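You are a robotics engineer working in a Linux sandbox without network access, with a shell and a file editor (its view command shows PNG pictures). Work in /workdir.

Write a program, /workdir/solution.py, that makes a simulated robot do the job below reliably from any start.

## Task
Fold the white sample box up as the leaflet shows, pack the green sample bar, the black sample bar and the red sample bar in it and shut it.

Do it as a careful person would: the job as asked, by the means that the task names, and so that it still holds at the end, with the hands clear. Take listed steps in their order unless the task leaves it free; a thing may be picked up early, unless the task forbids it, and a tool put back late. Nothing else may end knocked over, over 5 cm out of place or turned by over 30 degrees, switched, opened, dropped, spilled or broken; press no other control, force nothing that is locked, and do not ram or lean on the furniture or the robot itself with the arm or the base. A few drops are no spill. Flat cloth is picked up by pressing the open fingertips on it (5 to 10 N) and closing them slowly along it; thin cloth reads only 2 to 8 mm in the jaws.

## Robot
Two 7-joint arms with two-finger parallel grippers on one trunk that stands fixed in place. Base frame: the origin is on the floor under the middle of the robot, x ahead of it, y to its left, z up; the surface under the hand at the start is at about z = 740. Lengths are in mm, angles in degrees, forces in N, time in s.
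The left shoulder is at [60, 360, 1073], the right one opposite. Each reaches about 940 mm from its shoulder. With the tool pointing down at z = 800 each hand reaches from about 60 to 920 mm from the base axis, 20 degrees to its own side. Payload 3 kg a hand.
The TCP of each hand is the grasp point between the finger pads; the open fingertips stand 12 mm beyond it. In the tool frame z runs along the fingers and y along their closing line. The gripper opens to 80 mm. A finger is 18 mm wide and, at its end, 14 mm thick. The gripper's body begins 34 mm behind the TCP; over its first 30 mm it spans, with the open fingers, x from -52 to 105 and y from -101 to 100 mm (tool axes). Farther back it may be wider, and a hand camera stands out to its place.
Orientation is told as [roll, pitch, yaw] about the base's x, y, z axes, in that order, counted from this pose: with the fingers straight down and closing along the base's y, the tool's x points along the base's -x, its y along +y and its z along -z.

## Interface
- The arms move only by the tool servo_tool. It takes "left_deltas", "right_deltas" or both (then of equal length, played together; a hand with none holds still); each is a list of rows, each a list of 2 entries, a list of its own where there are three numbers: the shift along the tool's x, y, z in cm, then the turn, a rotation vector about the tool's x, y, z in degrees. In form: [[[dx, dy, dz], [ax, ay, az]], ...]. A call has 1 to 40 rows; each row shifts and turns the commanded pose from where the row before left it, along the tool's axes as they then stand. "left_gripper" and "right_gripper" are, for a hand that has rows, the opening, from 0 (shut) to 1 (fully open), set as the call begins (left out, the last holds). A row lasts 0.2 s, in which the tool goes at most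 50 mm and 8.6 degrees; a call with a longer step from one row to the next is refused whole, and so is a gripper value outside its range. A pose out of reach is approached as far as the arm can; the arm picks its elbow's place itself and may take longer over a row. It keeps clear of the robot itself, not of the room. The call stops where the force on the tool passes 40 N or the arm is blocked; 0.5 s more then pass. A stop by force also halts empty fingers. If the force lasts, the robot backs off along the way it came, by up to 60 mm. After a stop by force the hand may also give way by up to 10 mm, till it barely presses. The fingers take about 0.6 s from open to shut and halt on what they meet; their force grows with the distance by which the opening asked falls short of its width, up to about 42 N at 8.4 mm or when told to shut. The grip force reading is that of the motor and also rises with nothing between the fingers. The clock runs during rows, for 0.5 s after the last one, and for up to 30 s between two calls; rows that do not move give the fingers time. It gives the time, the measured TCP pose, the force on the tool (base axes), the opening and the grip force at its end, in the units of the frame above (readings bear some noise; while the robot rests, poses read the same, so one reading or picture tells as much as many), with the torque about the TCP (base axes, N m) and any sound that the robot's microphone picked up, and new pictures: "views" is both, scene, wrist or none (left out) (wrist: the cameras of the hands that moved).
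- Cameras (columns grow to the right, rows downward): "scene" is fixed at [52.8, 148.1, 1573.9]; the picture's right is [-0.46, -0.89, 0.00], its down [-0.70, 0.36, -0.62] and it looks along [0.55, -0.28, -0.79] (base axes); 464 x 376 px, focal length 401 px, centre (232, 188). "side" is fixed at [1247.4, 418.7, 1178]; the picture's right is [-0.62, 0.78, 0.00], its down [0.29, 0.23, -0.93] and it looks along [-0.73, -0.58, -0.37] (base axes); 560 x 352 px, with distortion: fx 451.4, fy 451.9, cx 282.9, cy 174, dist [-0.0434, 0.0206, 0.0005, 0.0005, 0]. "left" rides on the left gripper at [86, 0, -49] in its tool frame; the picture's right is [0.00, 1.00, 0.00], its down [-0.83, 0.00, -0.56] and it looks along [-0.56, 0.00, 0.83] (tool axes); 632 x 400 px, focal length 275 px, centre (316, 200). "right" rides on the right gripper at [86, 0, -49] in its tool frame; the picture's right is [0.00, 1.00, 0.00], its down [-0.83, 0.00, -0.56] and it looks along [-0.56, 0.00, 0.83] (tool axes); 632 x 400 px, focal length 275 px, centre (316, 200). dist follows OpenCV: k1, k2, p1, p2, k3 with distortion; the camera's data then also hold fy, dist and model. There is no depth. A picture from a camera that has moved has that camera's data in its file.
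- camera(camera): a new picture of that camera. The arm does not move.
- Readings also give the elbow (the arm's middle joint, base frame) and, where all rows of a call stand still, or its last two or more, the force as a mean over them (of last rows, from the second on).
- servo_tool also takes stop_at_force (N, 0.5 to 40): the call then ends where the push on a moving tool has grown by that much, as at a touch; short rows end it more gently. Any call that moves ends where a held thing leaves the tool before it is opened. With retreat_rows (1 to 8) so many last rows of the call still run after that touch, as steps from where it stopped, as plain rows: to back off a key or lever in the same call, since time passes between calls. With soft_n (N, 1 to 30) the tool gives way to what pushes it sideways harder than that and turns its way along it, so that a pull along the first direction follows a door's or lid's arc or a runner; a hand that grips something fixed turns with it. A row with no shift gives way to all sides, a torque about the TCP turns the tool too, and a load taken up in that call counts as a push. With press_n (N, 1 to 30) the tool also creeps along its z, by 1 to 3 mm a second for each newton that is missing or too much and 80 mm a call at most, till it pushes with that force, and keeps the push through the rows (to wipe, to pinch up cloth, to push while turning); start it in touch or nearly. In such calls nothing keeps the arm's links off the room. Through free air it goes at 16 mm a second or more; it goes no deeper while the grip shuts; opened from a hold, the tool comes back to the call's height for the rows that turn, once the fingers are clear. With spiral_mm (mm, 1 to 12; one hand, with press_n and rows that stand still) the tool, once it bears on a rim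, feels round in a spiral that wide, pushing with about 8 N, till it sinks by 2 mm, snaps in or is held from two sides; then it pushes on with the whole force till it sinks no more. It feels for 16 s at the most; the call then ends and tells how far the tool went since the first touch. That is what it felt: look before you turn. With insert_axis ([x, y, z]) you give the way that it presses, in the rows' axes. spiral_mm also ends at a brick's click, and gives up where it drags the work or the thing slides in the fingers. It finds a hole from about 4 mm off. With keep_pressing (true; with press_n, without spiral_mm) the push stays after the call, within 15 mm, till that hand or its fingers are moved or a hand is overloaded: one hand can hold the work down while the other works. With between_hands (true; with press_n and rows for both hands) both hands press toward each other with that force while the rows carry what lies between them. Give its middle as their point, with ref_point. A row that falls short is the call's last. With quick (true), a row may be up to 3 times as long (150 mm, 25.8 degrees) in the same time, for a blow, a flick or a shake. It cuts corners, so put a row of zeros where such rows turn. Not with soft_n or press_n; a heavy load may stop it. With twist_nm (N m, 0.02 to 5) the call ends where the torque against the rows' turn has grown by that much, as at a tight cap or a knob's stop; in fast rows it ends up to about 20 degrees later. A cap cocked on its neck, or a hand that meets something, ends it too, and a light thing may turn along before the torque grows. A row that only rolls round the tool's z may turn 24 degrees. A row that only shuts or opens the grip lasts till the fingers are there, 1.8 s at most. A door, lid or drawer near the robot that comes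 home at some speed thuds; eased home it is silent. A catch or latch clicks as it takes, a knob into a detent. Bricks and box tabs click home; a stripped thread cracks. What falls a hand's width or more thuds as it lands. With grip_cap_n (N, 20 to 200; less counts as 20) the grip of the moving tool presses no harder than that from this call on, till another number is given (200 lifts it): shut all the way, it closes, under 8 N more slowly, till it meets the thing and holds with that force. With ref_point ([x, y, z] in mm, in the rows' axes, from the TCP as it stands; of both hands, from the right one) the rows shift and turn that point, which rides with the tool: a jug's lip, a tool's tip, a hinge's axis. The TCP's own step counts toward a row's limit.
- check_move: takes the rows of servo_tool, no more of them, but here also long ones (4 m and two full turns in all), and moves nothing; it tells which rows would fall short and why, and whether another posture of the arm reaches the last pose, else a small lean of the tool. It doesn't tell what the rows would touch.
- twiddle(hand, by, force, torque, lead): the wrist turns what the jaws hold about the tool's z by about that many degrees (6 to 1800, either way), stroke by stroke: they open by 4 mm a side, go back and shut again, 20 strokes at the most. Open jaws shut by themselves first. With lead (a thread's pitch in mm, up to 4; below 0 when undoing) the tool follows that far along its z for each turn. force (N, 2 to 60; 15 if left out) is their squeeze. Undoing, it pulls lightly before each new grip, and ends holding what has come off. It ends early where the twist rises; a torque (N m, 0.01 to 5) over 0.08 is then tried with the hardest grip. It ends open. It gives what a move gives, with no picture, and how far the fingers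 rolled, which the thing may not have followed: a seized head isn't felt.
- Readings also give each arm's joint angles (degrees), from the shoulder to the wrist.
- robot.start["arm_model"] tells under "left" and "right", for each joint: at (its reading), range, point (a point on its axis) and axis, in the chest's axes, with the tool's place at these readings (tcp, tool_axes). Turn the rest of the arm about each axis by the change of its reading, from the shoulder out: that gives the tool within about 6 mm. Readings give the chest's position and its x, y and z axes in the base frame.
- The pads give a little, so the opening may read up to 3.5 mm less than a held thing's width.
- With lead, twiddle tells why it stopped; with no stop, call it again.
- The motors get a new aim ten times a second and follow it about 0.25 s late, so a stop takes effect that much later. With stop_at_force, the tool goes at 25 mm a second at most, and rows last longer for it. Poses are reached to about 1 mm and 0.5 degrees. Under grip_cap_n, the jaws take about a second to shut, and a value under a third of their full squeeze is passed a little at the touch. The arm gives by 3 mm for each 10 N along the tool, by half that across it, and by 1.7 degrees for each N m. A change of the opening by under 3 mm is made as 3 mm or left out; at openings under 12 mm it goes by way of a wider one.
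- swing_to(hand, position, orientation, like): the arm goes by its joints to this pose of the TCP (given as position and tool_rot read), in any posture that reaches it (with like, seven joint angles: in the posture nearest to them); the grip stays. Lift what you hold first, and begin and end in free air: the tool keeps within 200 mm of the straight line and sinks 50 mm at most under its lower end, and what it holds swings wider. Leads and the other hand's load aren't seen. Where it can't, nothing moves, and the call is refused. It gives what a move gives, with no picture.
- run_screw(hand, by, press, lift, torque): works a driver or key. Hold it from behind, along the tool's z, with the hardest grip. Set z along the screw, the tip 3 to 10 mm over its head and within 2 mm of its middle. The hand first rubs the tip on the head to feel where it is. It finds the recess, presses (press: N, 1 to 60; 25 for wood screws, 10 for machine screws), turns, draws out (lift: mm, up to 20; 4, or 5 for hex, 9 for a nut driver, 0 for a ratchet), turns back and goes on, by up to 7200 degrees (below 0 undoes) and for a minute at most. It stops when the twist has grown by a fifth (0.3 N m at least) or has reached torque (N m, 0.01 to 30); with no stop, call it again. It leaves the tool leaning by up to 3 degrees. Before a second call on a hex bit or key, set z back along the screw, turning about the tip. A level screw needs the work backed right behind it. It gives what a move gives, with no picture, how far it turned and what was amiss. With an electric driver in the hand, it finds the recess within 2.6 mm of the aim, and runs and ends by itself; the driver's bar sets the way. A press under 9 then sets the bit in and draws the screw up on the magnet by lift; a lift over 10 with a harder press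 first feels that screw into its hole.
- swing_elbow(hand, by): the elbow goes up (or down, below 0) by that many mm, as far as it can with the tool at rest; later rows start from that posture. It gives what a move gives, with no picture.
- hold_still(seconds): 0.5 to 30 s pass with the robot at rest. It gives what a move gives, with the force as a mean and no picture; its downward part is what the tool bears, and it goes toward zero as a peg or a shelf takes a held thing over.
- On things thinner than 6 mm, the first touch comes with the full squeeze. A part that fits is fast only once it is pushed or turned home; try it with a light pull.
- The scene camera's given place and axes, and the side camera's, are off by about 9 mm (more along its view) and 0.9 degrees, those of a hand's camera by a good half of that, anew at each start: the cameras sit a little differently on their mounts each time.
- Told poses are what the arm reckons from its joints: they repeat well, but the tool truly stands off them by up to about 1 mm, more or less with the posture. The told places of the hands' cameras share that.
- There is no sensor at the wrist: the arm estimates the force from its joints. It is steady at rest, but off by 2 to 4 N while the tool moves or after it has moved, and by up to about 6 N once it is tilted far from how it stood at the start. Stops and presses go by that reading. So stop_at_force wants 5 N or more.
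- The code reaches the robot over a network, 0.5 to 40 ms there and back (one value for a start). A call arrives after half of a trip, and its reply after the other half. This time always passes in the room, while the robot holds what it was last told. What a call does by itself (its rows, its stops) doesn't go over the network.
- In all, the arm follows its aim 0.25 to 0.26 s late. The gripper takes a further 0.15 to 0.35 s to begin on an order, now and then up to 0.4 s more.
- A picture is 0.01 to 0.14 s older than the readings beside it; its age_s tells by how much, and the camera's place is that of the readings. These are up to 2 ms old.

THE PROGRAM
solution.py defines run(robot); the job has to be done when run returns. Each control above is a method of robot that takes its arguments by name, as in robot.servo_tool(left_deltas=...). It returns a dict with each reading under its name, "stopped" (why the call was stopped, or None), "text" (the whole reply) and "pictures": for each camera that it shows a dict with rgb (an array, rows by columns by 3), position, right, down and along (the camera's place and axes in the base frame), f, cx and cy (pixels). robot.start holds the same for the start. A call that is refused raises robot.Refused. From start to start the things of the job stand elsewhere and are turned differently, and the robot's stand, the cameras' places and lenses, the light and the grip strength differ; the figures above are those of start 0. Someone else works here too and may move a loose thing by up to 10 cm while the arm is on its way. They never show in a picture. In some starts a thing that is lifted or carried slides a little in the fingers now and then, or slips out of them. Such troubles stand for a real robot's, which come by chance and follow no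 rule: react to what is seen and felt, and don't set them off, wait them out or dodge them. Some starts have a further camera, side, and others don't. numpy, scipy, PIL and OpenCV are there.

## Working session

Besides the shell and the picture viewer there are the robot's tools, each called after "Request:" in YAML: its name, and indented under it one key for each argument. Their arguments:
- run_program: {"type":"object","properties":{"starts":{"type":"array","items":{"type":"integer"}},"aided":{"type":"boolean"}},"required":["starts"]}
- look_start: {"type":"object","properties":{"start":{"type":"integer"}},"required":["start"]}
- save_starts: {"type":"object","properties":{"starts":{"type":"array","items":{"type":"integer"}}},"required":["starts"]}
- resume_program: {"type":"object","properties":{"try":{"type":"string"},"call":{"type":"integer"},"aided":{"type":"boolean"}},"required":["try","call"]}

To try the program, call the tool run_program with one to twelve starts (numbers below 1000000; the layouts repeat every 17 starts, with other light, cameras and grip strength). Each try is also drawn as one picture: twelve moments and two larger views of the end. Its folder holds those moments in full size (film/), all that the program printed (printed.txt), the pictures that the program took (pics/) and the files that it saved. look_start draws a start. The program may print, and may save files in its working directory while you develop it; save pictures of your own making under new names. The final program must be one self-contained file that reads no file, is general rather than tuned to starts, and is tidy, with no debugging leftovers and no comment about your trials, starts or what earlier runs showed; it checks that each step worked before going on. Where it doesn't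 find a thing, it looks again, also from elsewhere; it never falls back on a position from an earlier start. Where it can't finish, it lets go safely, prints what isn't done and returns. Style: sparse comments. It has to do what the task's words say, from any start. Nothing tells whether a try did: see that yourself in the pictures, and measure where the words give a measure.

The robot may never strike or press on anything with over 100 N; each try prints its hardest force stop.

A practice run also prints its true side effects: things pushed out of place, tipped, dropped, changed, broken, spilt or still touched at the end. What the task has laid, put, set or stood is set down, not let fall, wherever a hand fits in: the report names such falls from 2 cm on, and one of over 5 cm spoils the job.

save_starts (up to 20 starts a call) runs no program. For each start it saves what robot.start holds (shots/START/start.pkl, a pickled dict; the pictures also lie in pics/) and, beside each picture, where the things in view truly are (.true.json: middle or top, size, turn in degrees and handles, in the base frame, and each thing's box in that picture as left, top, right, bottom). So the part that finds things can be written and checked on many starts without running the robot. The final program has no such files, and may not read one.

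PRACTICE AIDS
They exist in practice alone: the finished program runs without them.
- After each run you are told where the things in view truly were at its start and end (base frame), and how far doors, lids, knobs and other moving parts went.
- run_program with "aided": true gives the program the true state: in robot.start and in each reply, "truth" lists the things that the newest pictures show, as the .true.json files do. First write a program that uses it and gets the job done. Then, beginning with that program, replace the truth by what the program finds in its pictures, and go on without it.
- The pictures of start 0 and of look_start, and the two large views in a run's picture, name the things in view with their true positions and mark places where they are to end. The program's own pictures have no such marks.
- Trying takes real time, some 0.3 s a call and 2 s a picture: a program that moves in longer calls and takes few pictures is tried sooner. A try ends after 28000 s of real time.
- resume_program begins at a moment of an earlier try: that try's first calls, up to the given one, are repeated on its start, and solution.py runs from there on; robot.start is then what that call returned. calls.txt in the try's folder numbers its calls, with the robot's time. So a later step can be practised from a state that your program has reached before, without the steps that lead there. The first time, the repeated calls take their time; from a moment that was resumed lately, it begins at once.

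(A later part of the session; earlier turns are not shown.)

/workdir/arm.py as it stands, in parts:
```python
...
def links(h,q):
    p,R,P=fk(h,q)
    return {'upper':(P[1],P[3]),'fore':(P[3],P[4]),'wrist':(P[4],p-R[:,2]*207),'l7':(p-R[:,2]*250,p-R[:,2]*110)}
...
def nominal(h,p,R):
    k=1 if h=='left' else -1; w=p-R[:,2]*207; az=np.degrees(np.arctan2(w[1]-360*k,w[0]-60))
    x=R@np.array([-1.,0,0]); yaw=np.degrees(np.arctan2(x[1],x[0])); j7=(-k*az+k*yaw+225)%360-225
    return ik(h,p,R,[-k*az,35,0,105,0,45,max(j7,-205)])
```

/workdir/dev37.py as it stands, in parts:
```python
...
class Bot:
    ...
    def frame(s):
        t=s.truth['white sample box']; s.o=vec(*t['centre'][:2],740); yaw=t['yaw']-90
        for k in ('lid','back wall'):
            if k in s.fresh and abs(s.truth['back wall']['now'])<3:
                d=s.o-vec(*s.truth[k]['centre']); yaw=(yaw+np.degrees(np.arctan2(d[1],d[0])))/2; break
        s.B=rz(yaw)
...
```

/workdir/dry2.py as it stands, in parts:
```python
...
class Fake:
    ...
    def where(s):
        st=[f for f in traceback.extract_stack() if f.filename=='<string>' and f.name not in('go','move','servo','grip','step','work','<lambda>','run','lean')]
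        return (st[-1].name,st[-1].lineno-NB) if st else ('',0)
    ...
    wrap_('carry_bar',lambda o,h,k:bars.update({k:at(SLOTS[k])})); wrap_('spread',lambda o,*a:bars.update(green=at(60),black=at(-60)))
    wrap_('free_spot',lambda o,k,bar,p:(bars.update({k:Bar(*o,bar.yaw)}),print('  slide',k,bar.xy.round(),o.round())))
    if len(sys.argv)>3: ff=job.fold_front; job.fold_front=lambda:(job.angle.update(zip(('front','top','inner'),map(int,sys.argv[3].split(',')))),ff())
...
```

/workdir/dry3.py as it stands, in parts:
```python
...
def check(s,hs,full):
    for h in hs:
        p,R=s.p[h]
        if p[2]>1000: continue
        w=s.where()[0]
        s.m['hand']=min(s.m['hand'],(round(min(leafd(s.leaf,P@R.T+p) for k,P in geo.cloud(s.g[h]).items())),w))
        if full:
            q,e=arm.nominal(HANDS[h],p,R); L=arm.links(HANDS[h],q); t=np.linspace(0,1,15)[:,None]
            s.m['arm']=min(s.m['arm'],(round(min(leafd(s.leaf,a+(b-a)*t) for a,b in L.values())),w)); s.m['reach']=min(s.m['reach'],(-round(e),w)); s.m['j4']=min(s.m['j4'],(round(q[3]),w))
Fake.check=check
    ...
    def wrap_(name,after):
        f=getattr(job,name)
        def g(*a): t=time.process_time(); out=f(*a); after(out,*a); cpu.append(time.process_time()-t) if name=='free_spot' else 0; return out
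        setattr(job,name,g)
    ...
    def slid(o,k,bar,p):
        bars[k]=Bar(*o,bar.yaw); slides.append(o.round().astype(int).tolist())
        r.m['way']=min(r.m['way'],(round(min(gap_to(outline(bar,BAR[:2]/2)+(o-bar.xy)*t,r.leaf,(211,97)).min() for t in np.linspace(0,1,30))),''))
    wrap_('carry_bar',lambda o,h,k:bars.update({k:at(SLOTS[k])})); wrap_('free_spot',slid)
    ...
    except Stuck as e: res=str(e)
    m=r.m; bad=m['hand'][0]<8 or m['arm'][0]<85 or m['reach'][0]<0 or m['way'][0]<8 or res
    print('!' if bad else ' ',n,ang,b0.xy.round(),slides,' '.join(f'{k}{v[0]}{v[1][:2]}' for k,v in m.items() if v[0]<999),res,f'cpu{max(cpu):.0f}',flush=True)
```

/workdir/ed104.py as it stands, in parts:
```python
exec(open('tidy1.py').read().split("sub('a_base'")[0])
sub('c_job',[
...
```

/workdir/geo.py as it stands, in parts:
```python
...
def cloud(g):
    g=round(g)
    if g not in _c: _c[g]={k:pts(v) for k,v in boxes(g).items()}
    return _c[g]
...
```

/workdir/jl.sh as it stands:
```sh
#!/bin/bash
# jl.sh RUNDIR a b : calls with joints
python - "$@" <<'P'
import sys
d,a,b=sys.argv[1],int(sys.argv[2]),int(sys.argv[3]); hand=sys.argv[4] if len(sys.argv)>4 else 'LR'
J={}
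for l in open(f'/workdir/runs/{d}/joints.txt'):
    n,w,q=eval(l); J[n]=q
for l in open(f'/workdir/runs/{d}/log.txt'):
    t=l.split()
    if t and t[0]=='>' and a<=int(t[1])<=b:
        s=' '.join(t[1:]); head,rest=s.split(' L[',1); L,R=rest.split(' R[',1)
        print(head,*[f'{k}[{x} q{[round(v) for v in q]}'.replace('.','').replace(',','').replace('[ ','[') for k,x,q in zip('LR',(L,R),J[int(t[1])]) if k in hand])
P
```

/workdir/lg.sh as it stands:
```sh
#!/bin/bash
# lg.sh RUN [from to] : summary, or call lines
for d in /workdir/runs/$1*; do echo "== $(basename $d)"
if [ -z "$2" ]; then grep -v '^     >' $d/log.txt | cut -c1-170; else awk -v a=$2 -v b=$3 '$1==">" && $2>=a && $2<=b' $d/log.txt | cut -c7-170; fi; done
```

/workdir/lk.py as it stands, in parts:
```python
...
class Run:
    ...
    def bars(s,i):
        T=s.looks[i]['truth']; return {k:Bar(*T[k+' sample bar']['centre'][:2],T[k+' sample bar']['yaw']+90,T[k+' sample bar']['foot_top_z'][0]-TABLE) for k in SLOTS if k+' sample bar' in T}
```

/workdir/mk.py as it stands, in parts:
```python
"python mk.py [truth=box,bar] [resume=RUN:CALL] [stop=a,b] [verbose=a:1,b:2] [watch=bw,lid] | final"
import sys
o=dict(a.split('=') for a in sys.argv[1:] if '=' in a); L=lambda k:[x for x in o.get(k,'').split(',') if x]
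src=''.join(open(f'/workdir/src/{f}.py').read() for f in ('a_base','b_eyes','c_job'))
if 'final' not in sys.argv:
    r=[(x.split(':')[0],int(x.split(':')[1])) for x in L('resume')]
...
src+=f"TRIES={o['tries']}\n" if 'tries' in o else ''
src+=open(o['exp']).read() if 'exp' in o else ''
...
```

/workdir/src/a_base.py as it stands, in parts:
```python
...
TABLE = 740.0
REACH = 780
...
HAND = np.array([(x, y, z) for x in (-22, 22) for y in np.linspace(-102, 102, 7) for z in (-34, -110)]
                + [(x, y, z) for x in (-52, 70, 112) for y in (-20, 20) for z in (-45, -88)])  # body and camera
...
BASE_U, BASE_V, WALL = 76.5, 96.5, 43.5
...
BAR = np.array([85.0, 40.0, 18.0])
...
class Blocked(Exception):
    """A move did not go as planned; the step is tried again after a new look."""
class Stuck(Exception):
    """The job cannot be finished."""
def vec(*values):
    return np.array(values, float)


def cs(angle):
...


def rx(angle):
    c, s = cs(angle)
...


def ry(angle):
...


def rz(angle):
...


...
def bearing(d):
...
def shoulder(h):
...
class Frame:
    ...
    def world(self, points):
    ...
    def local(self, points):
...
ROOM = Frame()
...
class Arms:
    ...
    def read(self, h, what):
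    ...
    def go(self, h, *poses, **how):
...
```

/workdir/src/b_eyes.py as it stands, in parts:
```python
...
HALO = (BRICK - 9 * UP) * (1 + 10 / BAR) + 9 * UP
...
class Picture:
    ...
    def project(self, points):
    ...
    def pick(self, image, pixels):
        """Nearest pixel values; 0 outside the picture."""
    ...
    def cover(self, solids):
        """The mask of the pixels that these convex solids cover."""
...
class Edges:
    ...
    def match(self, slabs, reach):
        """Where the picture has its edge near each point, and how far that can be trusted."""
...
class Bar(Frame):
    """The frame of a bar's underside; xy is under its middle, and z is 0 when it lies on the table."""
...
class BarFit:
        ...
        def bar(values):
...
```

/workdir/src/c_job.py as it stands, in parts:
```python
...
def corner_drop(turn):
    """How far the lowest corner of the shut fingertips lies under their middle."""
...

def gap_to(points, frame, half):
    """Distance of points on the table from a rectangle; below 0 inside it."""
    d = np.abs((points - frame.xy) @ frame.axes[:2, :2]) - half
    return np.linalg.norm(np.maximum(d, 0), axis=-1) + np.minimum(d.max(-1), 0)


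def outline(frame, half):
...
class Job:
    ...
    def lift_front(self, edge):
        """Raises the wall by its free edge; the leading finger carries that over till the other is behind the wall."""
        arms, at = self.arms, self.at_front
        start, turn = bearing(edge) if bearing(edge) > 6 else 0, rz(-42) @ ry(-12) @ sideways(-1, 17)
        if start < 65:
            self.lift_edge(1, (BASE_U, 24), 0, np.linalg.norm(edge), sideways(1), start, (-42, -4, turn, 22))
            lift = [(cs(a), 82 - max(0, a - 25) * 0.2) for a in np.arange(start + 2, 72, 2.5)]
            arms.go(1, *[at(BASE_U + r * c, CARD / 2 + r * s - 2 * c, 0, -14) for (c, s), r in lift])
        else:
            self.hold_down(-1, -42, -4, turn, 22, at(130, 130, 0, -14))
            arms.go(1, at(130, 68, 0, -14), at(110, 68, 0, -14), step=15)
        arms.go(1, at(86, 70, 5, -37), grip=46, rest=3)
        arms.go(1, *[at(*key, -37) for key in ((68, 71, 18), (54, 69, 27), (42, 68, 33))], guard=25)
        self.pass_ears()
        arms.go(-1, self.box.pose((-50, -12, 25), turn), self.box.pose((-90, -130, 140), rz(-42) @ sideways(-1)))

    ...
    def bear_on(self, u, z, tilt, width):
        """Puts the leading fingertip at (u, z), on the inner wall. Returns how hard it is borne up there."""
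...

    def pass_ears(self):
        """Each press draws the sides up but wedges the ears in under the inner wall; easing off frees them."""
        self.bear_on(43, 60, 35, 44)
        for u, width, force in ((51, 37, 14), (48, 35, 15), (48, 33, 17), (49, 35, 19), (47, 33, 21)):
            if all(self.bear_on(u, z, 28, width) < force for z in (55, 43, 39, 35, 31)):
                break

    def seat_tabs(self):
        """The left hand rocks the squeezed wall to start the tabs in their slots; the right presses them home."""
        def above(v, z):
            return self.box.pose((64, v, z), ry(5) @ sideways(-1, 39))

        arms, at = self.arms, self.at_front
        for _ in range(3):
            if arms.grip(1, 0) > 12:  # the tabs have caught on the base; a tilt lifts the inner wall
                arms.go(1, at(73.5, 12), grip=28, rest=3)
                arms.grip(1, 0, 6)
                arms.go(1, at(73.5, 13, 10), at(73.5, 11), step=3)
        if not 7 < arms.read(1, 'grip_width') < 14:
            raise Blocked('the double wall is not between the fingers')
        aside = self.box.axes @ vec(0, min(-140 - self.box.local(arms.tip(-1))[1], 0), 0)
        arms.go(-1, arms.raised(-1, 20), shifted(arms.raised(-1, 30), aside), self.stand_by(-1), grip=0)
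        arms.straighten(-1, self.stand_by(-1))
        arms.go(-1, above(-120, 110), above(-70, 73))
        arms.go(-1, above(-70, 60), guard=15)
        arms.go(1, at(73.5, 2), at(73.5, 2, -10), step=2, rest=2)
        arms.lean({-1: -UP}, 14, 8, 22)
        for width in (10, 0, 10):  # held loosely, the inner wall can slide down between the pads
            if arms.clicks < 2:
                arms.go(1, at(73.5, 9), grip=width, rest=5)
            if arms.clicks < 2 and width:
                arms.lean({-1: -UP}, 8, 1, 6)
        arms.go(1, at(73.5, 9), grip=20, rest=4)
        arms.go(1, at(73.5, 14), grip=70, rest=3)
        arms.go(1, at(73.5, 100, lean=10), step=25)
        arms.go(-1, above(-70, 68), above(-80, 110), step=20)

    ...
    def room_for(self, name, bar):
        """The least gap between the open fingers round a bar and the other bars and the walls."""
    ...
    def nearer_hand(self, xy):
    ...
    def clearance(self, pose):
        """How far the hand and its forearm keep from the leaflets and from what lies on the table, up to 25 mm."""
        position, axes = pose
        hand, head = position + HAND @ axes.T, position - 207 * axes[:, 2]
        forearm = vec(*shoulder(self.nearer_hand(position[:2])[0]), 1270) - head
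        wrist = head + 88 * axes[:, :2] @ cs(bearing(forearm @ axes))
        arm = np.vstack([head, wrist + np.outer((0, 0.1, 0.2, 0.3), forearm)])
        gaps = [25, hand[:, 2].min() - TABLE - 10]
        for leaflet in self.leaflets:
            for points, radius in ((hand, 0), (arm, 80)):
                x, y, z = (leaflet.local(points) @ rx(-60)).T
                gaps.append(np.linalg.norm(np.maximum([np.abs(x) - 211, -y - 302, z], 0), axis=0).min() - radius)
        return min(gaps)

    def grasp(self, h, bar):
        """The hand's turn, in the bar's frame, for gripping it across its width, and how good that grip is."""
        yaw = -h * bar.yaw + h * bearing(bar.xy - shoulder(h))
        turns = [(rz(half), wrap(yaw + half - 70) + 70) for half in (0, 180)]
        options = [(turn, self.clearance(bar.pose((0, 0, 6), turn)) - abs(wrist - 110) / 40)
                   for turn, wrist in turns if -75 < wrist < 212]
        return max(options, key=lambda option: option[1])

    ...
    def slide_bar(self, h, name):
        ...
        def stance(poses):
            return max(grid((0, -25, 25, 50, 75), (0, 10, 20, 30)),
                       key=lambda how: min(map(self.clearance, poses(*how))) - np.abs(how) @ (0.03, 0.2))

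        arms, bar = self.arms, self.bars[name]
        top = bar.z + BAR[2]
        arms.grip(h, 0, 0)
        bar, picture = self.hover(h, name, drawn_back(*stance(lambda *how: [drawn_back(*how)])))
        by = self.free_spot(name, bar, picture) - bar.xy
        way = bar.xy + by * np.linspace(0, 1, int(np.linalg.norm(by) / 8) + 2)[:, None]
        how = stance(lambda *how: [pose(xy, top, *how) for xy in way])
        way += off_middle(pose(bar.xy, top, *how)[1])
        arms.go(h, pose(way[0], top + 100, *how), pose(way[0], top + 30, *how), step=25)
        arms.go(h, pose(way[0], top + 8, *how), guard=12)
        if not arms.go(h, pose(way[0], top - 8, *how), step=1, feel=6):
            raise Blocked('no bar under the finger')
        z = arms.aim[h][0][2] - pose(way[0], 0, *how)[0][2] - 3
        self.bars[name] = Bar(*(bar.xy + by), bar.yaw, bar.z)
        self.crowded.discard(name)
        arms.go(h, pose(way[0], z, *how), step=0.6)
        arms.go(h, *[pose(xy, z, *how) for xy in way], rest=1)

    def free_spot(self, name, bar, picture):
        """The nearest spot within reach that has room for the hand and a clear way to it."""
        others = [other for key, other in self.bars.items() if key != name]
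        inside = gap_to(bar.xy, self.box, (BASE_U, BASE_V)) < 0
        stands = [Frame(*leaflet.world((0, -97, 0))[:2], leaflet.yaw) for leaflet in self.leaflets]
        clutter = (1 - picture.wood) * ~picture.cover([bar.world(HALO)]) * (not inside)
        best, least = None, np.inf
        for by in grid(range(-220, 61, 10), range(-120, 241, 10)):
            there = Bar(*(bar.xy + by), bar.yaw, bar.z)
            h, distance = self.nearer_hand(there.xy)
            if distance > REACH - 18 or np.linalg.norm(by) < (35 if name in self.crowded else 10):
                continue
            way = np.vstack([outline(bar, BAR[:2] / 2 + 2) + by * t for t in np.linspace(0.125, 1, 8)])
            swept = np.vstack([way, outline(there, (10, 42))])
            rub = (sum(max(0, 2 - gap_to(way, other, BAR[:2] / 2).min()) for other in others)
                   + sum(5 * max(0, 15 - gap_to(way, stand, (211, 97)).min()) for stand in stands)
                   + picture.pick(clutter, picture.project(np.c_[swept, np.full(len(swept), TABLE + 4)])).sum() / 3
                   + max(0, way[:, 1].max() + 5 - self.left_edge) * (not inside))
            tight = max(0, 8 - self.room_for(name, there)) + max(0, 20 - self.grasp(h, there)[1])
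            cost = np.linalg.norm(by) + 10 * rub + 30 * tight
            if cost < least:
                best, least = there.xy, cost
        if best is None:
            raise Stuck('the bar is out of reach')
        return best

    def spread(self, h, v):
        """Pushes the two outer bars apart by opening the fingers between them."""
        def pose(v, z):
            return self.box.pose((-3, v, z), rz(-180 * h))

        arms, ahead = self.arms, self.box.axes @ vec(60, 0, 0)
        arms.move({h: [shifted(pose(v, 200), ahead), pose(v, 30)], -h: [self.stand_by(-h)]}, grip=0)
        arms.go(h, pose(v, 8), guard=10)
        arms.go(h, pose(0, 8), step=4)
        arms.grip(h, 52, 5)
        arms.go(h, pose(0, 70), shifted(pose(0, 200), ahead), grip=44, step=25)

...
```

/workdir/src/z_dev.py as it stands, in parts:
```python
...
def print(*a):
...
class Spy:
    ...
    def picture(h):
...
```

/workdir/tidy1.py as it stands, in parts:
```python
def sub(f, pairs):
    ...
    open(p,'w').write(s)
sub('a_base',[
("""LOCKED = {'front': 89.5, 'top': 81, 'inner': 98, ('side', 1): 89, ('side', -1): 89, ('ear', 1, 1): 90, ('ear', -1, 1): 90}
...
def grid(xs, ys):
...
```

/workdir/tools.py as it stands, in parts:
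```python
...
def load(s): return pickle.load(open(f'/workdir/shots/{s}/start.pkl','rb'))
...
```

```bash
cd /workdir && cat > t104.py <<'E'
import sys
sys.argv=['x','11','8']
exec(compile(open('dry2.py').read().split("for n in map(int")[0],'d','exec'))
def leafd(leaf,P):
    Q=leaf.local(P); a=np.array([0,-169,265.])/314; w=Q-[0,96,0]; t=np.clip(w@a,0,314)
    return np.linalg.norm(w-t[:,None]*a-np.c_[np.clip(w[:,0],-210,210),0*t,0*t],axis=1).min()
r=Fake(11); job=Job(r); job.leaflets=[Frame(*r.leaf.world((0,96.5,0))[:2],r.leaf.yaw)]; h=-1
print(job.leaflets[0].world([(211,0,0),(-211,0,0)]))
def pose(xy, z, twist=0, lean=0):
    d = xy - shoulder(h)
    tilt = np.interp(np.linalg.norm(d) + lean / 2, (755, 875, 900), (0, 35, 47))
    turn = rz(bearing(d)) @ rx(-lean) @ ry(-tilt) @ rz(h * (twist - 180))
    return ROOM.pose((*xy, z + corner_drop(turn)), turn)
for xy in ((863,-310),(823,-279),(913,-297)):
  print(xy)
  for lean in (0,20,30,40,50):
    o=''
    for tw in (-25,0,25,50,75,100):
        p,R=pose(vec(*xy),18,tw,lean); q,e=arm.nominal('right',p,R); L=arm.links('right',q); t=np.linspace(0,1,15)[:,None]
        P=np.vstack([P@R.T+p for k,P in geo.cloud(0).items() if k[:3] not in('tip','mid','sha')])
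        o+=f" | c{job.clearance((p,R)):4.0f} h{leafd(r.leaf,P):3.0f} t{P[:,2].min()-740:3.0f} a{min(leafd(r.leaf,a+(b-a)*t) for a,b in L.values()):3.0f} e{e:2.0f} q{q[4]:3.0f},{q[5]:2.0f}"
    print(lean,o)
E
python t104.py
```

```text
[[ 764.03738674 -239.32628635  740.        ]
 [ 348.44851497 -312.60581732  740.        ]]
(863, -310)
0  | c -36 h  7 t 50 a 53 e 0 q -0,35 | c -37 h  1 t 59 a 53 e 0 q -0,35 | c -36 h  2 t 50 a 53 e 0 q -0,35 | c -36 h  3 t 43 a 53 e 0 q -0,35 | c -36 h  1 t 40 a 53 e 0 q -0,35 | c -36 h  0 t 40 a 53 e 0 q -0,35
20  | c  -3 h 11 t 20 a 65 e 0 q-35,37 | c  -3 h  7 t 25 a 65 e 0 q-35,37 | c  -4 h  4 t 37 a 65 e 0 q-35,37 | c  -5 h  1 t 51 a 64 e 0 q-35,37 | c  -4 h  1 t 37 a 65 e 0 q-35,37 | c  -3 h  1 t 25 a 65 e 0 q-35,37
30  | c  -6 h 11 t  4 a 71 e 0 q-48,41 | c  -3 h 11 t  7 a 72 e 0 q-48,42 | c   0 h  2 t 19 a 71 e 0 q-48,41 | c   0 h  0 t 38 a 71 e 0 q-49,41 | c   0 h  0 t 35 a 71 e 0 q-49,41 | c   0 h  0 t 17 a 71 e 0 q-48,41
40  | c -21 h 12 t-11 a 76 e 0 q-60,48 | c -20 h 12 t-10 a 76 e 0 q-60,48 | c  -8 h  3 t  2 a 76 e 0 q-60,48 | c   0 h  1 t 23 a 75 e 0 q-60,48 | c   0 h  0 t 29 a 75 e 0 q-60,48 | c  -0 h  2 t 10 a 76 e 0 q-60,48
50  | c -37 h 13 t-27 a 78 e 0 q-69,54 | c -36 h 14 t-26 a 78 e 0 q-69,54 | c -25 h  4 t-15 a 78 e 0 q-69,54 | c  -2 h  0 t  8 a 78 e 0 q-69,54 | c   0 h  1 t 17 a 76 e 0 q-69,54 | c  -7 h  1 t  3 a 78 e 0 q-69,54
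(823, -279)
0  | c  -1 h  1 t 61 a 57 e 0 q -0,47 | c  -1 h  1 t 63 a 56 e 0 q -0,47 | c  -1 h  1 t 61 a 57 e 0 q -0,47 | c  -1 h  2 t 59 a 57 e 0 q -0,47 | c  -1 h  1 t 58 a 57 e 0 q -0,47 | c  -1 h  0 t 58 a 57 e 0 q -0,47
20  | c   5 h  2 t 29 a 80 e 0 q-28,48 | c   0 h  5 t 29 a 80 e 0 q-28,48 | c   0 h  1 t 34 a 80 e 0 q-28,48 | c   0 h  0 t 44 a 79 e 0 q-28,48 | c   0 h  0 t 55 a 79 e 0 q-28,48 | c   0 h  0 t 42 a 79 e 0 q-28,48
30  | c   1 h  6 t 11 a 90 e 0 q-40,52 | c   1 h 13 t 11 a 90 e 0 q-40,52 | c   0 h  1 t 17 a 90 e 0 q-40,52 | c   0 h  0 t 31 a 89 e 0 q-40,52 | c   0 h  0 t 45 a 88 e 0 q-40,52 | c   0 h  3 t 33 a 89 e 0 q-40,52
40  | c -16 h 14 t -6 a 97 e 0 q-51,57 | c -16 h 18 t -6 a 97 e 0 q-51,57 | c -10 h  0 t  0 a 97 e 0 q-51,57 | c   0 h  1 t 17 a 97 e 0 q-51,57 | c   0 h  0 t 33 a 95 e 0 q-51,57 | c   0 h  5 t 23 a 96 e 0 q-51,57
50  | c -32 h 20 t-22 a101 e 0 q-60,64 | c -33 h 20 t-23 a101 e 0 q-60,64 | c -26 h  1 t-16 a101 e 0 q-60,64 | c  -8 h  1 t  2 a101 e 0 q-60,64 | c   0 h  1 t 20 a 99 e 0 q-60,64 | c   2 h  5 t 14 a100 e 0 q-60,64
(913, -297)
0  | c -49 h  8 t 34 a 39 e 0 q  0,20 | c -51 h  1 t 47 a 38 e 0 q  0,20 | c -49 h  1 t 34 a 39 e 0 q  0,20 | c -49 h 16 t 20 a 40 e 0 q  0,20 | c -49 h  2 t 14 a 39 e 0 q  0,20 | c -49 h  2 t 14 a 39 e 0 q  0,20
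20  | c -33 h 37 t  4 a 47 e 0 q-46,24 | c -33 h 21 t 17 a 47 e 0 q-46,24 | c -35 h 17 t 37 a 46 e 0 q-46,24 | c -34 h 16 t 32 a 46 e 0 q-46,24 | c -33 h  2 t 13 a 47 e 0 q-46,24 | c -33 h  1 t  2 a 47 e 0 q-46,24
30  | c -21 h 38 t-10 a 63 e 0 q-61,30 | c -21 h 29 t -0 a 63 e 0 q-61,30 | c -22 h 23 t 20 a 62 e 0 q-61,30 | c -24 h 11 t 29 a 61 e 0 q-61,30 | c -22 h  1 t 13 a 63 e 0 q-61,30 | c -21 h  1 t -4 a 63 e 0 q-61,30
40  | c -33 h 36 t-23 a 79 e 0 q-73,36 | c -27 h 35 t-17 a 80 e 0 q-73,36 | c  -9 h 15 t  2 a 79 e 0 q-73,36 | c -11 h  4 t 20 a 77 e 0 q-73,36 | c -10 h  1 t 13 a 78 e 0 q-73,36 | c -20 h  2 t-10 a 80 e 0 q-73,36
50  | c -46 h 21 t-36 a 86 e 0 q-84,42 | c -42 h 36 t-32 a 87 e 0 q-84,42 | c -25 h 14 t-15 a 86 e 0 q-84,42 | c  -2 h  1 t 10 a 85 e 0 q-84,42 | c  -2 h  0 t 10 a 85 e 0 q-84,42 | c -24 h  1 t-14 a 86 e 0 q-84,42
```

```bash
cd /workdir && sed -i '/^for xy in/,$d' t104.py && cat >> t104.py <<'E'
np.set_printoptions(precision=0,suppress=True)
for xy in ((863,-310),(823,-279),(913,-297),(700,-180)):
  for lean in (0,20,40):
    p,R=pose(vec(*xy),18,0,lean); q,e=arm.nominal('right',p,R); L=arm.links('right',q); t=np.linspace(0,1,11)[:,None]
    head=p-207*R[:,2]; fo=vec(60,-360,1270)-head; w=head+88*R[:,:2]@cs(bearing(fo@R))
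    a,b=L['fore']
    print(xy,lean,'elbow',a,'wrist',b,'model',w,[round(leafd(r.leaf,(b+(a-b)*s)[None])) for s in t[:7]],[round(leafd(r.leaf,(w+fo*s)[None])) for s in (0,.1,.2,.3)])
E
python t104.py
```

```text
[[ 764.03738674 -239.32628635  740.        ]
 [ 348.44851497 -312.60581732  740.        ]]
(863, -310) 0 elbow [ 379. -340. 1138.] wrist [ 723. -319.  950.] model [ 723. -319.  950.] [53, 67, 80, 94, 107, 120, 134] [53, 77, 100, 123]
(863, -310) 20 elbow [ 378. -327. 1141.] wrist [ 720. -291.  951.] model [ 714. -278.  945.] [78, 90, 102, 114, 127, 139, 151] [86, 103, 121, 139]
(863, -310) 40 elbow [ 377. -305. 1127.] wrist [ 720. -245.  944.] model [ 709. -236.  931.] [112, 122, 132, 142, 151, 161, 171] [114, 128, 143, 157]
(823, -279) 0 elbow [ 375. -327. 1152.] wrist [ 722. -290.  971.] model [ 722. -290.  972.] [89, 101, 113, 124, 136, 148, 160] [89, 109, 129, 150]
(823, -279) 20 elbow [ 372. -307. 1155.] wrist [ 713. -249.  970.] model [ 708. -239.  966.] [123, 134, 144, 154, 164, 174, 184] [130, 144, 159, 173]
(823, -279) 40 elbow [ 370. -283. 1140.] wrist [ 708. -199.  957.] model [ 698. -190.  947.] [159, 167, 174, 182, 190, 198, 206] [162, 173, 184, 195]
(913, -297) 0 elbow [ 385. -336. 1096.] wrist [ 730. -311.  910.] model [ 730. -311.  910.] [38, 51, 64, 76, 89, 102, 115] [38, 61, 84, 108]
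(913, -297) 20 elbow [ 385. -334. 1097.] wrist [ 734. -305.  920.] model [ 725. -291.  910.] [47, 59, 72, 84, 96, 108, 121] [55, 73, 92, 110]
(913, -297) 40 elbow [ 383. -315. 1089.] wrist [ 735. -267.  922.] model [ 724. -260.  906.] [80, 90, 100, 110, 120, 130, 140] [78, 94, 110, 126]
(700, -180) 0 elbow [ 332. -284. 1237.] wrist [ 615. -204.  977.] model [ 615. -204.  977.] [179, 191, 202, 214, 225, 237, 248] [179, 189, 199, 210]
(700, -180) 20 elbow [ 329. -265. 1232.] wrist [ 614. -165.  982.] model [ 603. -151.  976.] [214, 224, 233, 242, 252, 261, 270] [224, 228, 233, 237]
(700, -180) 40 elbow [ 328. -236. 1212.] wrist [ 611. -106.  972.] model [594. -94. 959.] [259, 265, 271, 277, 283, 290, 296] [263, 264, 265, 265]
```

```bash
cd /workdir && cat > ed105.py <<'E'
exec(open('tidy1.py').read().split("sub('a_base'")[0])
s=open('src/c_job.py').read()
old=s[s.index("        position, axes = pose\n        hand, head"):s.index("    def grasp(")]
sub('c_job',[(old,'''        position, axes = pose
        hand, stem = position + HAND @ axes.T, position - np.outer((130, 170, 207), axes[:, 2])
        forearm = vec(*shoulder(self.nearer_hand(position[:2])[0]), 1330) - stem[-1]
        wrist = stem[-1] + 88 * axes[:, :2] @ cs(bearing(forearm @ axes))
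        gaps = [25, hand[:, 2].min() - TABLE - 10]
        for leaflet in self.leaflets:
            for points, radius in ((hand, 0), (stem, 52), (wrist + np.outer((0, 0.12, 0.24), forearm), 80)):
                x, y, z = (leaflet.local(points) @ rx(-60)).T
                gaps.append(signed(np.c_[np.abs(x) - 211, -y - 302, z]).min() - radius)
        return min(gaps)

'''),
('''def gap_to(points, frame, half):
    """Distance of points on the table from a rectangle; below 0 inside it."""
    d = np.abs((points - frame.xy) @ frame.axes[:2, :2]) - half
    return np.linalg.norm(np.maximum(d, 0), axis=-1) + np.minimum(d.max(-1), 0)
''','''def signed(beyond):
    """Distance from a block, given how far a point lies beyond each of its faces; below 0 inside it."""
    return np.linalg.norm(np.maximum(beyond, 0), axis=-1) + np.minimum(beyond.max(-1), 0)


def gap_to(points, frame, half):
    """Distance of points on the table from a rectangle."""
    return signed(np.abs((points - frame.xy) @ frame.axes[:2, :2]) - half)
'''),
('(0, 10, 20, 30))','(0, 10, 20, 30, 40))')])
E
python ed105.py && python - <<'E'
s=open('/workdir/dry3.py').read()
s=s.replace("min(leafd(s.leaf,a+(b-a)*t) for a,b in L.values())","min(leafd(s.leaf,a+(b-a)*t)-(46 if k=='l7' else 72) for k,(a,b) in L.items() if k!='wrist')").replace("m['arm'][0]<85","m['arm'][0]<8")
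s=s.replace("for k,P in geo.cloud(s.g[h]).items())),w))","for k,P in geo.cloud(s.g[h]).items() if k!='l7')),w))")
open('/workdir/dry3.py','w').write(s)
E
(python dry3.py 0,1,2,3,4,5,6,7 > /tmp/a.txt &  python dry3.py 8,9,10,11,12,13,14,15,16 > /tmp/b.txt; wait); cat /tmp/a.txt /tmp/b.txt | grep -c .;  cat /tmp/a.txt /tmp/b.txt | grep '^!'
```

```text
84
! 1 -150 [ 811. -362.] [[821, -332]] hand16sl arm55ca reach0ca j464ca way7  cpu1
! 1 -90 [ 846. -442.] [[806, -222]] hand0sl arm17sl reach0ca j465ca way17  cpu1
! 1 -60 [ 896. -429.] [[806, -259]] hand24ca arm-1sl reach0ca j459sl way27  cpu1
! 3 -150 [ 707. -420.] [[707, -330]] hand24sl arm85sl reach0ca j499sl way6  cpu1
! 4 -150 [ 743. -431.] [[743, -351]] hand28sl arm94sl reach0ca j486sl way7  cpu1
! 4 -60 [ 880. -468.] [[810, -248]] hand3sl arm33sl reach0ca j464sl way2  cpu1
! 5 -120 [ 785. -426.] [[805, -256]] hand0sl arm15sl reach0ca j468ca way5  cpu1
! 5 -60 [ 885. -426.] [[805, -246]] hand0sl arm15sl reach0ca j459sl way36  cpu1
! 6 -90 [ 850. -326.] [[800, -186]] hand6sl arm15sl reach0ca j465ca way19  cpu1
! 7 -150 [ 860. -229.] [[760, -79]] hand8sl arm41sl reach0ca j465sl way-9  cpu1
! 7 -120 [ 865. -261.] [[775, -101]] hand0sl arm28sl reach0ca j464ca way-16  cpu1
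! 7 -90 [ 895. -309.] [[765, -79]] hand0sl arm-16sl reach0ca j460sl way-15  cpu1
! 7 -60 [ 945. -296.] [[755, -56]] hand2sl arm-41sl reach0ca j440sl way9  cpu0
! 8 -90 [ 818. -275.] [[798, -175]] hand0sl arm10sl reach0ca j464ca way8  cpu1
! 8 -60 [ 868. -262.] [[798, -172]] hand23ca arm7sl reach0ca j464ca way16  cpu1
! 9 -150 [ 785. -315.] [[805, -225]] hand2sl arm27sl reach0ca j466ca way8  cpu1
! 9 -120 [ 790. -347.] [[810, -257]] hand0sl arm20sl reach0ca j466ca way8  cpu1
! 9 -90 [ 820. -395.] [[810, -255]] hand8sl arm2sl reach0ca j466ca way31  cpu1
! 9 -60 [ 870. -382.] [[810, -262]] hand9sl arm-1sl reach0ca j462sl way40  cpu1
! 9 180 [ 780. -295.] [[810, -245]] hand13sl arm41sl reach0ca j465ca way6  cpu1
! 11 -120 [ 823. -279.] [[773, -149]] hand0sl arm28sl reach0ca j469sl way2  cpu1
! 11 -60 [ 913. -297.] [[783, -157]] hand12sl arm1sl reach0ca j453sl way43  cpu1
! 12 -120 [ 777. -399.] [[777, -299]] hand0sl arm6sl reach0ca j481ca way24  cpu1
! 12 180 [ 767. -312.] [] hand3ca arm39ca reach0ca j485ca  cpu0
! 15 -150 [ 761. -248.] [[761, -158]] hand29sl arm101sl reach0ca j475sl way6  cpu1
```

```bash
cd /workdir && cat > ed106.py <<'E'
exec(open('tidy1.py').read().split("sub('a_base'")[0])
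s=open('src/c_job.py').read()
old=s[s.index("    def free_spot("):s.index("    def spread(")]
sub('c_job',[(old,'''    def free_way(self, name, bar, picture):
        """A clear way for a bar to the nearest spot within reach that has room for the hand."""
        def course(by, bend, n):
            t = np.linspace(0, 1, n + 1)
            return by * np.c_[t ** bend, 1 - (1 - t) ** bend]

        others = [other for key, other in self.bars.items() if key != name]
        inside = gap_to(bar.xy, self.box, (BASE_U, BASE_V)) < 0
        stands = [Frame(*leaflet.world((0, -97, 0))[:2], leaflet.yaw) for leaflet in self.leaflets]
        clutter = (1 - picture.wood) * ~picture.cover([bar.world(HALO)]) * (not inside)
        best, least = None, np.inf
        for by in grid(range(-220, 61, 10), range(-120, 241, 10)):
            there, length = Bar(*(bar.xy + by), bar.yaw, bar.z), np.linalg.norm(by)
            h, distance = self.nearer_hand(there.xy)
            if distance > REACH - 18 or not (35 if name in self.crowded else 10) <= length < least:
                continue
            tight = max(0, 8 - self.room_for(name, there)) + max(0, 20 - self.grasp(h, there)[1])
            for bend in (1, 3):
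                way = (outline(bar, BAR[:2] / 2 + 2) + course(by, bend, 8)[1:, None]).reshape(-1, 2)
                swept = np.vstack([way, outline(there, (10, 42))])
                rub = (sum(max(0, 2 - gap_to(way, other, BAR[:2] / 2).min()) for other in others)
                       + sum(5 * max(0, 15 - gap_to(way, stand, (211, 97)).min()) for stand in stands)
                       + picture.pick(clutter, picture.project(np.c_[swept, np.full(len(swept), TABLE + 4)])).sum() / 3
                       + max(0, way[:, 1].max() + 5 - self.left_edge) * (not inside))
                cost = length + 30 * (bend - 1) + 10 * rub + 30 * tight
                if cost < least:
                    best, least = course(by, bend, int(bend * length / 8) + 1), cost
        if best is None:
            raise Stuck('the bar is out of reach')
        return bar.xy + best

'''),
('''        by = self.free_spot(name, bar, picture) - bar.xy
        way = bar.xy + by * np.linspace(0, 1, int(np.linalg.norm(by) / 8) + 2)[:, None]
        how = stance(lambda *how: [pose(xy, top, *how) for xy in way])
        way += off_middle''','''        way = self.free_way(name, bar, picture)
        there, how = Bar(*way[-1], bar.yaw, bar.z), stance(lambda *how: [pose(xy, top, *how) for xy in way[::2]])
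        way += off_middle'''),
('''        self.bars[name] = Bar(*(bar.xy + by), bar.yaw, bar.z)
''','''        self.bars[name] = there
''')])
E
python ed106.py && python - <<'E'
s=open('/workdir/dry3.py').read()
s=s.replace("free_spot","free_way").replace("bars[k]=Bar(*o,bar.yaw); slides.append(o.round().astype(int).tolist())","bars[k]=Bar(*o[-1],bar.yaw); slides.append(o[-1].round().astype(int).tolist()+['bent']*int(np.abs(np.diff(o,2,0)).sum()>1))").replace("+(o-bar.xy)*t,r.leaf,(211,97)).min() for t in np.linspace(0,1,30))","+t-bar.xy,r.leaf,(211,97)).min() for t in o)")
s=s.replace("(round(min(leafd(s.leaf,P@R.T+p) for k,P in geo.cloud(s.g[h]).items() if k!='l7')),w)","min((round(leafd(s.leaf,P@R.T+p)),k+str(s.where()[1])) for k,P in geo.cloud(s.g[h]).items() if k!='l7')").replace("{v[1][:2]}","{v[1][:2 if k!=\"hand\" else 9]}")
open('/workdir/dry3.py','w').write(s)
s=open('/workdir/dry2.py').read()
s=s.replace("wrap_('free_spot',lambda o,k,bar,p:(bars.update({k:Bar(*o,bar.yaw)}),print('  slide',k,bar.xy.round(),o.round())))","wrap_('free_way',lambda o,k,bar,p:(bars.update({k:Bar(*o[-1],bar.yaw)}),print('  slide',k,bar.xy.round(),o[-1].round())))")
open('/workdir/dry2.py','w').write(s)
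E
(python dry3.py 1,3,4,5,6,7 > /tmp/a.txt &  python dry3.py 8,9,11,12,15 > /tmp/b.txt; wait); cat /tmp/a.txt /tmp/b.txt | grep -c .;  cat /tmp/a.txt /tmp/b.txt | grep '^!\|bent'; grep -n "arms.go(h, pose(way\|arms.move({h: \[arms.raised(h, 200)" src/c_job.py
```

```text
58
! 1 -150 [ 811. -362.] [[761, -172, 'bent']] hand16tip-1687 arm58sl reach0ca j469sl way6  cpu1
  1 -120 [ 816. -394.] [[806, -224, 'bent']] hand8body680 arm34sl reach0ca j466ca way10  cpu1
! 1 -90 [ 846. -442.] [[806, -222]] hand0block682 arm17sl reach0ca j465ca way17  cpu1
! 1 -60 [ 896. -429.] [[806, -259]] hand24cam746 arm-1sl reach0ca j459sl way27  cpu0
! 3 -150 [ 707. -420.] [[707, -330]] hand24body687 arm85sl reach0ca j499sl way6  cpu1
! 4 -150 [ 743. -431.] [[743, -351]] hand28tip-1687 arm94sl reach0ca j486sl way7  cpu0
! 4 -60 [ 880. -468.] [[820, -318, 'bent']] hand3block687 arm33sl reach0ca j464ca way9  cpu1
! 5 -120 [ 785. -426.] [[805, -256]] hand0block681 arm15sl reach0ca j468ca way5  cpu1
! 5 -60 [ 885. -426.] [[805, -246]] hand0body682 arm15sl reach0ca j459sl way36  cpu0
  6 -150 [ 815. -246.] [[795, -186, 'bent']] hand21cam746 arm57sl reach0ca j467ca way14  cpu1
  6 -120 [ 820. -278.] [[800, -188, 'bent']] hand20body682 arm50sl reach0ca j465ca way16  cpu1
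! 6 -90 [ 850. -326.] [[800, -186]] hand6block687 arm15sl reach0ca j465ca way19  cpu1
! 7 -150 [ 860. -229.] [[750, -49, 'bent']] hand0body682 arm43sl reach0ca j461sl way6  cpu1
! 7 -120 [ 865. -261.] [[755, -131, 'bent']] hand0block682 arm28sl reach0ca j462sl way7  cpu1
! 7 -90 [ 895. -309.] [[745, -129, 'bent']] hand0block687 arm-10sl reach0ca j455sl way31  cpu0
! 7 -60 [ 945. -296.] [[725, -136, 'bent']] hand6block680 arm-41sl reach0ca j431sl way42  cpu0
! 8 -90 [ 818. -275.] [[678, -125, 'bent']] hand0block682 arm10sl reach0ca j469sl way9  cpu1
! 8 -60 [ 868. -262.] [[798, -172, 'bent']] hand23body744 arm7sl reach0ca j464ca way20  cpu1
! 9 -150 [ 785. -315.] [[775, -105, 'bent']] hand2block687 arm27sl reach0ca j465ca way8  cpu1
! 9 -120 [ 790. -347.] [[790, -147, 'bent']] hand0block682 arm20sl reach0ca j464ca way8  cpu1
! 9 -90 [ 820. -395.] [[810, -255]] hand8block680 arm2sl reach0ca j466ca way31  cpu1
! 9 -60 [ 870. -382.] [[810, -262]] hand9body688 arm-1sl reach0ca j462sl way40  cpu1
! 9 180 [ 780. -295.] [[690, -65, 'bent']] hand13body680 arm41sl reach0ca j469sl way6  cpu1
! 11 -120 [ 823. -279.] [[773, -149, 'bent']] hand0block682 arm28sl reach0ca j468sl way8  cpu1
! 11 -60 [ 913. -297.] [[783, -157]] hand12body688 arm1sl reach0ca j453sl way43  cpu0
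! 12 -120 [ 777. -399.] [[777, -299]] hand0block682 arm6sl reach0ca j481ca way24  cpu1
! 12 180 [ 767. -312.] [] hand3tip1746 arm39ca reach0ca j485ca  cpu0
! 15 -150 [ 761. -248.] [[761, -158]] hand29body687 arm101sl reach0ca j475sl way6  cpu0
637:        arms.move({h: [arms.raised(h, 200), shifted(pose, 70 * UP), pose], -h: [self.stand_by(-h)]}, rest=1)
680:        arms.go(h, pose(way[0], top + 100, *how), pose(way[0], top + 30, *how), step=25)
681:        arms.go(h, pose(way[0], top + 8, *how), guard=12)
682:        if not arms.go(h, pose(way[0], top - 8, *how), step=1, feel=6):
687:        arms.go(h, pose(way[0], z, *how), step=0.6)
```

```bash
cd /workdir && cat > ed107.py <<'E'
exec(open('tidy1.py').read().split("sub('a_base'")[0])
s=open('src/c_job.py').read()
old=s[s.index("    def pass_ears("):s.index("    def seat_tabs(")]
sub('c_job',[(old,'''    def pass_ears(self):
        """Each press draws the sides up but wedges the ears in under the inner wall; easing off frees them.

        Returns the greatest load that the finger has felt.
        """
        loads = [self.bear_on(43, 60, 35, 44)]
        for u, width, force in ((51, 37, 14), (48, 35, 15), (48, 33, 17), (49, 35, 19), (47, 33, 21)):
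            for z in (55, 43, 39, 35, 31):
                loads.append(self.bear_on(u, z, 28, width))
                if loads[-1] > force:
                    break
            if loads[-1] <= force:
                break
        return max(loads)

'''),
('''        self.pass_ears()
        arms.go(-1, self.box.pose((-50''','''        if self.pass_ears() < 5 and start < 65:
            raise Blocked('the edge has slipped off the finger')
        arms.go(-1, self.box.pose((-50''')])
E
python ed107.py; python - <<'E'
import glob,re
for d in sorted(glob.glob('/workdir/runs/099_*')+glob.glob('/workdir/runs/100_*')):
    out=[];cur=[]
    for l in open(d+'/log.txt'):
        m=re.match(r'\s+> \d+ (\w+) L\[.*?\] F\[\s*(\S+)\s+(\S+)\s+(\S+)\]',l)
        if m and m[1]=='pass_ears': cur.append(int(float(m[4])))
        elif m and cur: out.append(cur); cur=[]
    print(d[-8:],[(max(c),len(c)) for c in out])
E
```

```text
start100 [(17, 11)]
start101 [(15, 10)]
start102 [(15, 9)]
start103 [(17, 10)]
start104 [(15, 9)]
start105 [(15, 10)]
start106 [(16, 11)]
start107 [(13, 6)]
start108 [(21, 10)]
start109 [(3, 6), (15, 8)]
start110 [(15, 10)]
start111 [(1, 6), (17, 10)]
start112 [(16, 10)]
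start113 [(17, 10)]
start114 [(18, 11)]
start115 [(16, 10)]
start116 [(17, 10)]
start117 [(0, 6), (16, 10)]
start118 [(19, 10)]
start119 [(18, 10)]
```

```bash
cd /workdir
python mk.py resume=100_start113:410 stop=shutting && grep -n "^ *410 \|^ *134 " runs/100_start113/calls.txt runs/100_start111/calls.txt | cut -c1-150
```

```text
runs/100_start113/calls.txt:134:134 332.1 s camera
runs/100_start113/calls.txt:410:410 895.6 s camera
runs/100_start111/calls.txt:134:134 328.0 s camera
runs/100_start111/calls.txt:410:410 899.5 s servo_tool
```

Request:
resume_program:
  try: "100_start113"
  call: 410
  aided: true

```text
start 113: the program ran to its end; ended at 1045 s after 76 calls; force stops 0; side effects: none; picture: runs/104_start113/film.png
truly, at the start (base frame, mm): white sample box middle [624.0, -11.0, 741.0], turned 80.0 degrees; green sample bar middle [858.0, 65.0, 749.0], turned 93.0 degrees; white sample box inside top [622.0, -11.0, 743.0], turned 80.0 degrees; black sample bar middle [825.0, -67.0, 749.0], turned -180.0 degrees; red sample bar middle [863.0, -209.0, 749.0], turned -128.0 degrees; sample box leaflet middle [573.0, -371.0, 873.0], turned -170.0 degrees; white sample box right side middle [645.0, 105.0, 741.0], turned to 0.0 degrees (shut 90.0, open 0.0); white sample box right back ear middle [548.0, 122.0, 741.0], turned to 0.0 degrees (shut 90.0, open 0.0); white sample box left side middle [603.0, -127.0, 741.0], turned to 0.0 degrees (shut 90.0, open 0.0); white sample box left front ear middle [702.0, -145.0, 741.0], turned to -0.0 degrees (shut 90.0, open 0.0); white sample box right front ear middle [743.0, 88.0, 741.0], turned to -0.0 degrees (shut 90.0, open 0.0); white sample box right lid wing middle [452.0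, 129.0, 741.0], turned to 0.0 degrees (shut 90.0, open 0.0); white sample box left back ear middle [507.0, -110.0, 741.0], turned to 0.0 degrees (shut 90.0, open 0.0); white sample box back wall middle [527.0, 6.0, 741.0], turned to -0.0 degrees (shut 90.0, open 0.0); white sample box front wall middle [721.0, -28.0, 741.0], turned to -0.0 degrees (shut 90.0, open 0.0); white sample box wall top middle [745.0, -33.0, 741.0], turned to -0.0 degrees (shut 90.0, open 0.0)
truly, at the end (base frame, mm): white sample box middle [544.0, 56.0, 741.0], turned 90.0 degrees; green sample bar middle [540.0, 126.0, 752.0], turned 94.0 degrees; white sample box inside top [542.0, 56.0, 743.0], turned 90.0 degrees; black sample bar middle [543.0, -4.0, 752.0], turned -90.0 degrees; red sample bar middle [540.0, 57.0, 752.0], turned -90.0 degrees; white sample box left lid wing middle [384.0, -47.0, 826.0], turned to 46.0 degrees (shut 90.0, open 0.0); white sample box right lid wing middle [384.0, 160.0, 825.0], turned to 44.8 degrees (shut 90.0, open 0.0); white sample box lid flap middle [337.0, 56.0, 871.0], turned to 100.1 degrees (shut 90.0, open 0.0); white sample box right side middle [544.0, 153.0, 763.0], turned to 88.8 degrees (shut 90.0, open 0.0); white sample box left side middle [544.0, -41.0, 763.0], turned to 88.8 degrees (shut 90.0, open 0.0); white sample box right back ear middle [471.0, 129.0, 763.0], turned to 92.2 degrees (shut 90.0, open 0.0); white sample box left back ear middle [470.0, -17.0, 763.0], turned to 89.4 degrees (shut 90.0, open 0.0); white sample box lid middle [379.0, 56.0, 815.0], turned to -0.2 degrees (shut 90.0, open 0.0); white sample box right front ear middle [617.0, 126.0, 764.0], turned to 89.5 degrees (shut 90.0, open 0.0); white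 sample box left front ear middle [617.0, -14.0, 764.0], turned to 89.5 degrees (shut 90.0, open 0.0); white sample box wall top middle [617.0, 56.0, 785.0], turned to 82.0 degrees (shut 90.0, open 0.0)
truly, parts that move: white sample box right side turns from 90 (shut) to 0 (open) degrees: 0 at the start, -0.7 to 137 on the way, 88.8 at the end; white sample box right back ear turns from 90 (shut) to 0 (open) degrees: 0 at the start, -5.4 to 157.1 on the way, 92.2 at the end; white sample box left side turns from 90 (shut) to 0 (open) degrees: 0 at the start, 0 to 138.9 on the way, 88.8 at the end; white sample box left front ear turns from 90 (shut) to 0 (open) degrees: -0 at the start, -9.5 to 143.4 on the way, 89.5 at the end; white sample box right front ear turns from 90 (shut) to 0 (open) degrees: -0 at the start, -5.5 to 142.7 on the way, 89.5 at the end; white sample box right lid wing turns from 90 (shut) to 0 (open) degrees: 0 at the start, -0.5 to 89.2 on the way, 44.8 at the end; white sample box left back ear turns from 90 (shut) to 0 (open) degrees: 0 at the start, -9.5 to 153.2 on the way, 89.4 at the end; white sample box back wall turns from 90 (shut) to 0 (open) degrees: -0 at the start, -0.9 to 41.4 on the way, 39.9 at the end
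NOT DONE packing the red bar dev stop
```

```bash
cd /workdir && ./lg.sh 104; ./jl.sh 104_start113 411 450 R | grep -v "view\|straighten"; python - <<'E'
import pickle,glob,numpy as np
S=pickle.load(open('runs/104_start113/shots.pkl','rb'))
last=None
for n,h,w,T in S:
    x=[(k[:6],np.round(v['centre']).tolist(),v['yaw']) for k,v in T.items() if 'leaflet' in k or 'red' in k]
    if x!=last: print(n,h,x)
    last=x
E
```

```text
== 104_start113
413 897s survey 0 (543,63,-0) fw=90 wt=82 iw=98 bw=39 lf=100 s+=89 fe+=90 be+=92 w+=45 s-=89 fe-=90 be-=89 w-=46  
419 906s the back wall 0 (543,63,-0)   
430 928s the black bar 1 (543,63,-0)   
444 954s the black bar 2 (543,63,-0)   
452 969s the red bar 1 (544,57,0)   
460 986s the red bar 2 (544,56,0)   
471 1014s the red bar 3 (544,56,0)   
485 1042s the red bar 4 (544,56,0)   
NOT DONE packing the red bar dev stop
420 slide_bar R[-51 -135 280] F[0 -0 0] g0 q[24 -2 10 127 0 56 -56]
421 hover R[-15 -73 134] F[-0 0 0] g0 q[25 22 12 120 -7 39 -175]
423 slide_bar R[-3 -65 49] F[1 -0 1] g0 q[27 33 9 116 -9 32 -174]
424 slide_bar R[-4 -66 27] F[1 -0 1] g0 q[28 36 8 115 -10 29 -173]
425 slide_bar R[-3 -66 21] F[-1 -1 4] g0 q[28 37 8 115 -10 29 -173]
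426 slide_bar R[-3 -66 21] F[-0 1 6] g0 q[28 37 8 115 -10 29 -173]
427 slide_bar R[-2 -28 21] F[1 -2 6] g0 q[30 40 9 109 -12 32 -172]
431 carry_bar R[-50 -135 280] F[-0 0 0] g0 q[33 -2 0 127 0 55 -56]
432 hover R[-30 -250 329] F[-0 -0 1] g0 q[27 -11 -6 129 -1 62 -68]
434 carry_bar R[-30 -250 330] F[-0 -0 1] g0 q[27 -11 -6 129 -1 62 -68]
435 carry_bar R[-30 -250 329] F[0 -1 1] g0 q[27 -11 -6 129 -1 62 -68]
436 carry_bar R[-30 -250 329] F[0 -1 0] g0 q[27 -11 -6 129 -1 62 -68]
437 carry_bar R[-30 -250 329] F[0 -0 1] g0 q[27 -11 -6 129 -1 62 -68]
438 carry_bar R[-30 -250 329] F[0 -0 1] g0 q[27 -11 -6 129 -1 62 -68]
439 carry_bar R[-30 -250 329] F[0 -0 1] g0 q[27 -11 -6 129 -1 62 -68]
440 carry_bar R[-30 -250 329] F[0 -0 1] g0 q[27 -11 -6 129 -1 62 -68]
441 carry_bar R[-30 -250 329] F[1 -0 0] g0 q[27 -11 -6 129 -1 62 -68]
445 spread R[-4 7 30] F[-0 -0 1] g0 q[33 42 9 104 -10 36 -132]
446 spread R[-4 7 8] F[0 1 0] g0 q[33 44 9 103 -11 34 -131]
447 spread R[-4 -0 8] F[1 1 -0] g0 q[32 44 9 104 -11 33 -132]
448 spread R[-4 0 8] F[1 1 0] g52 q[32 44 9 104 -11 33 -132]
449 spread R[57 -0 200] F[0 -0 -0] g44 q[28 32 12 92 -7 57 -138]
412 1 [('red sa', [871.0, -310.0, 749.0], -123.0)]
415 1 [('red sa', [871.0, -310.0, 749.0], -123.0), ('sample', [573.0, -371.0, 873.0], -170.0)]
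418 1 [('red sa', [871.0, -310.0, 749.0], -123.0)]
463 -1 [('red sa', [871.0, -310.0, 749.0], -123.0), ('sample', [573.0, -371.0, 873.0], -170.0)]
470 1 [('red sa', [789.0, -153.0, 749.0], -118.0)]
474 -1 [('red sa', [789.0, -153.0, 749.0], -118.0), ('sample', [573.0, -371.0, 873.0], -170.0)]
484 1 [('red sa', [540.0, 57.0, 752.0], -90.0)]
```

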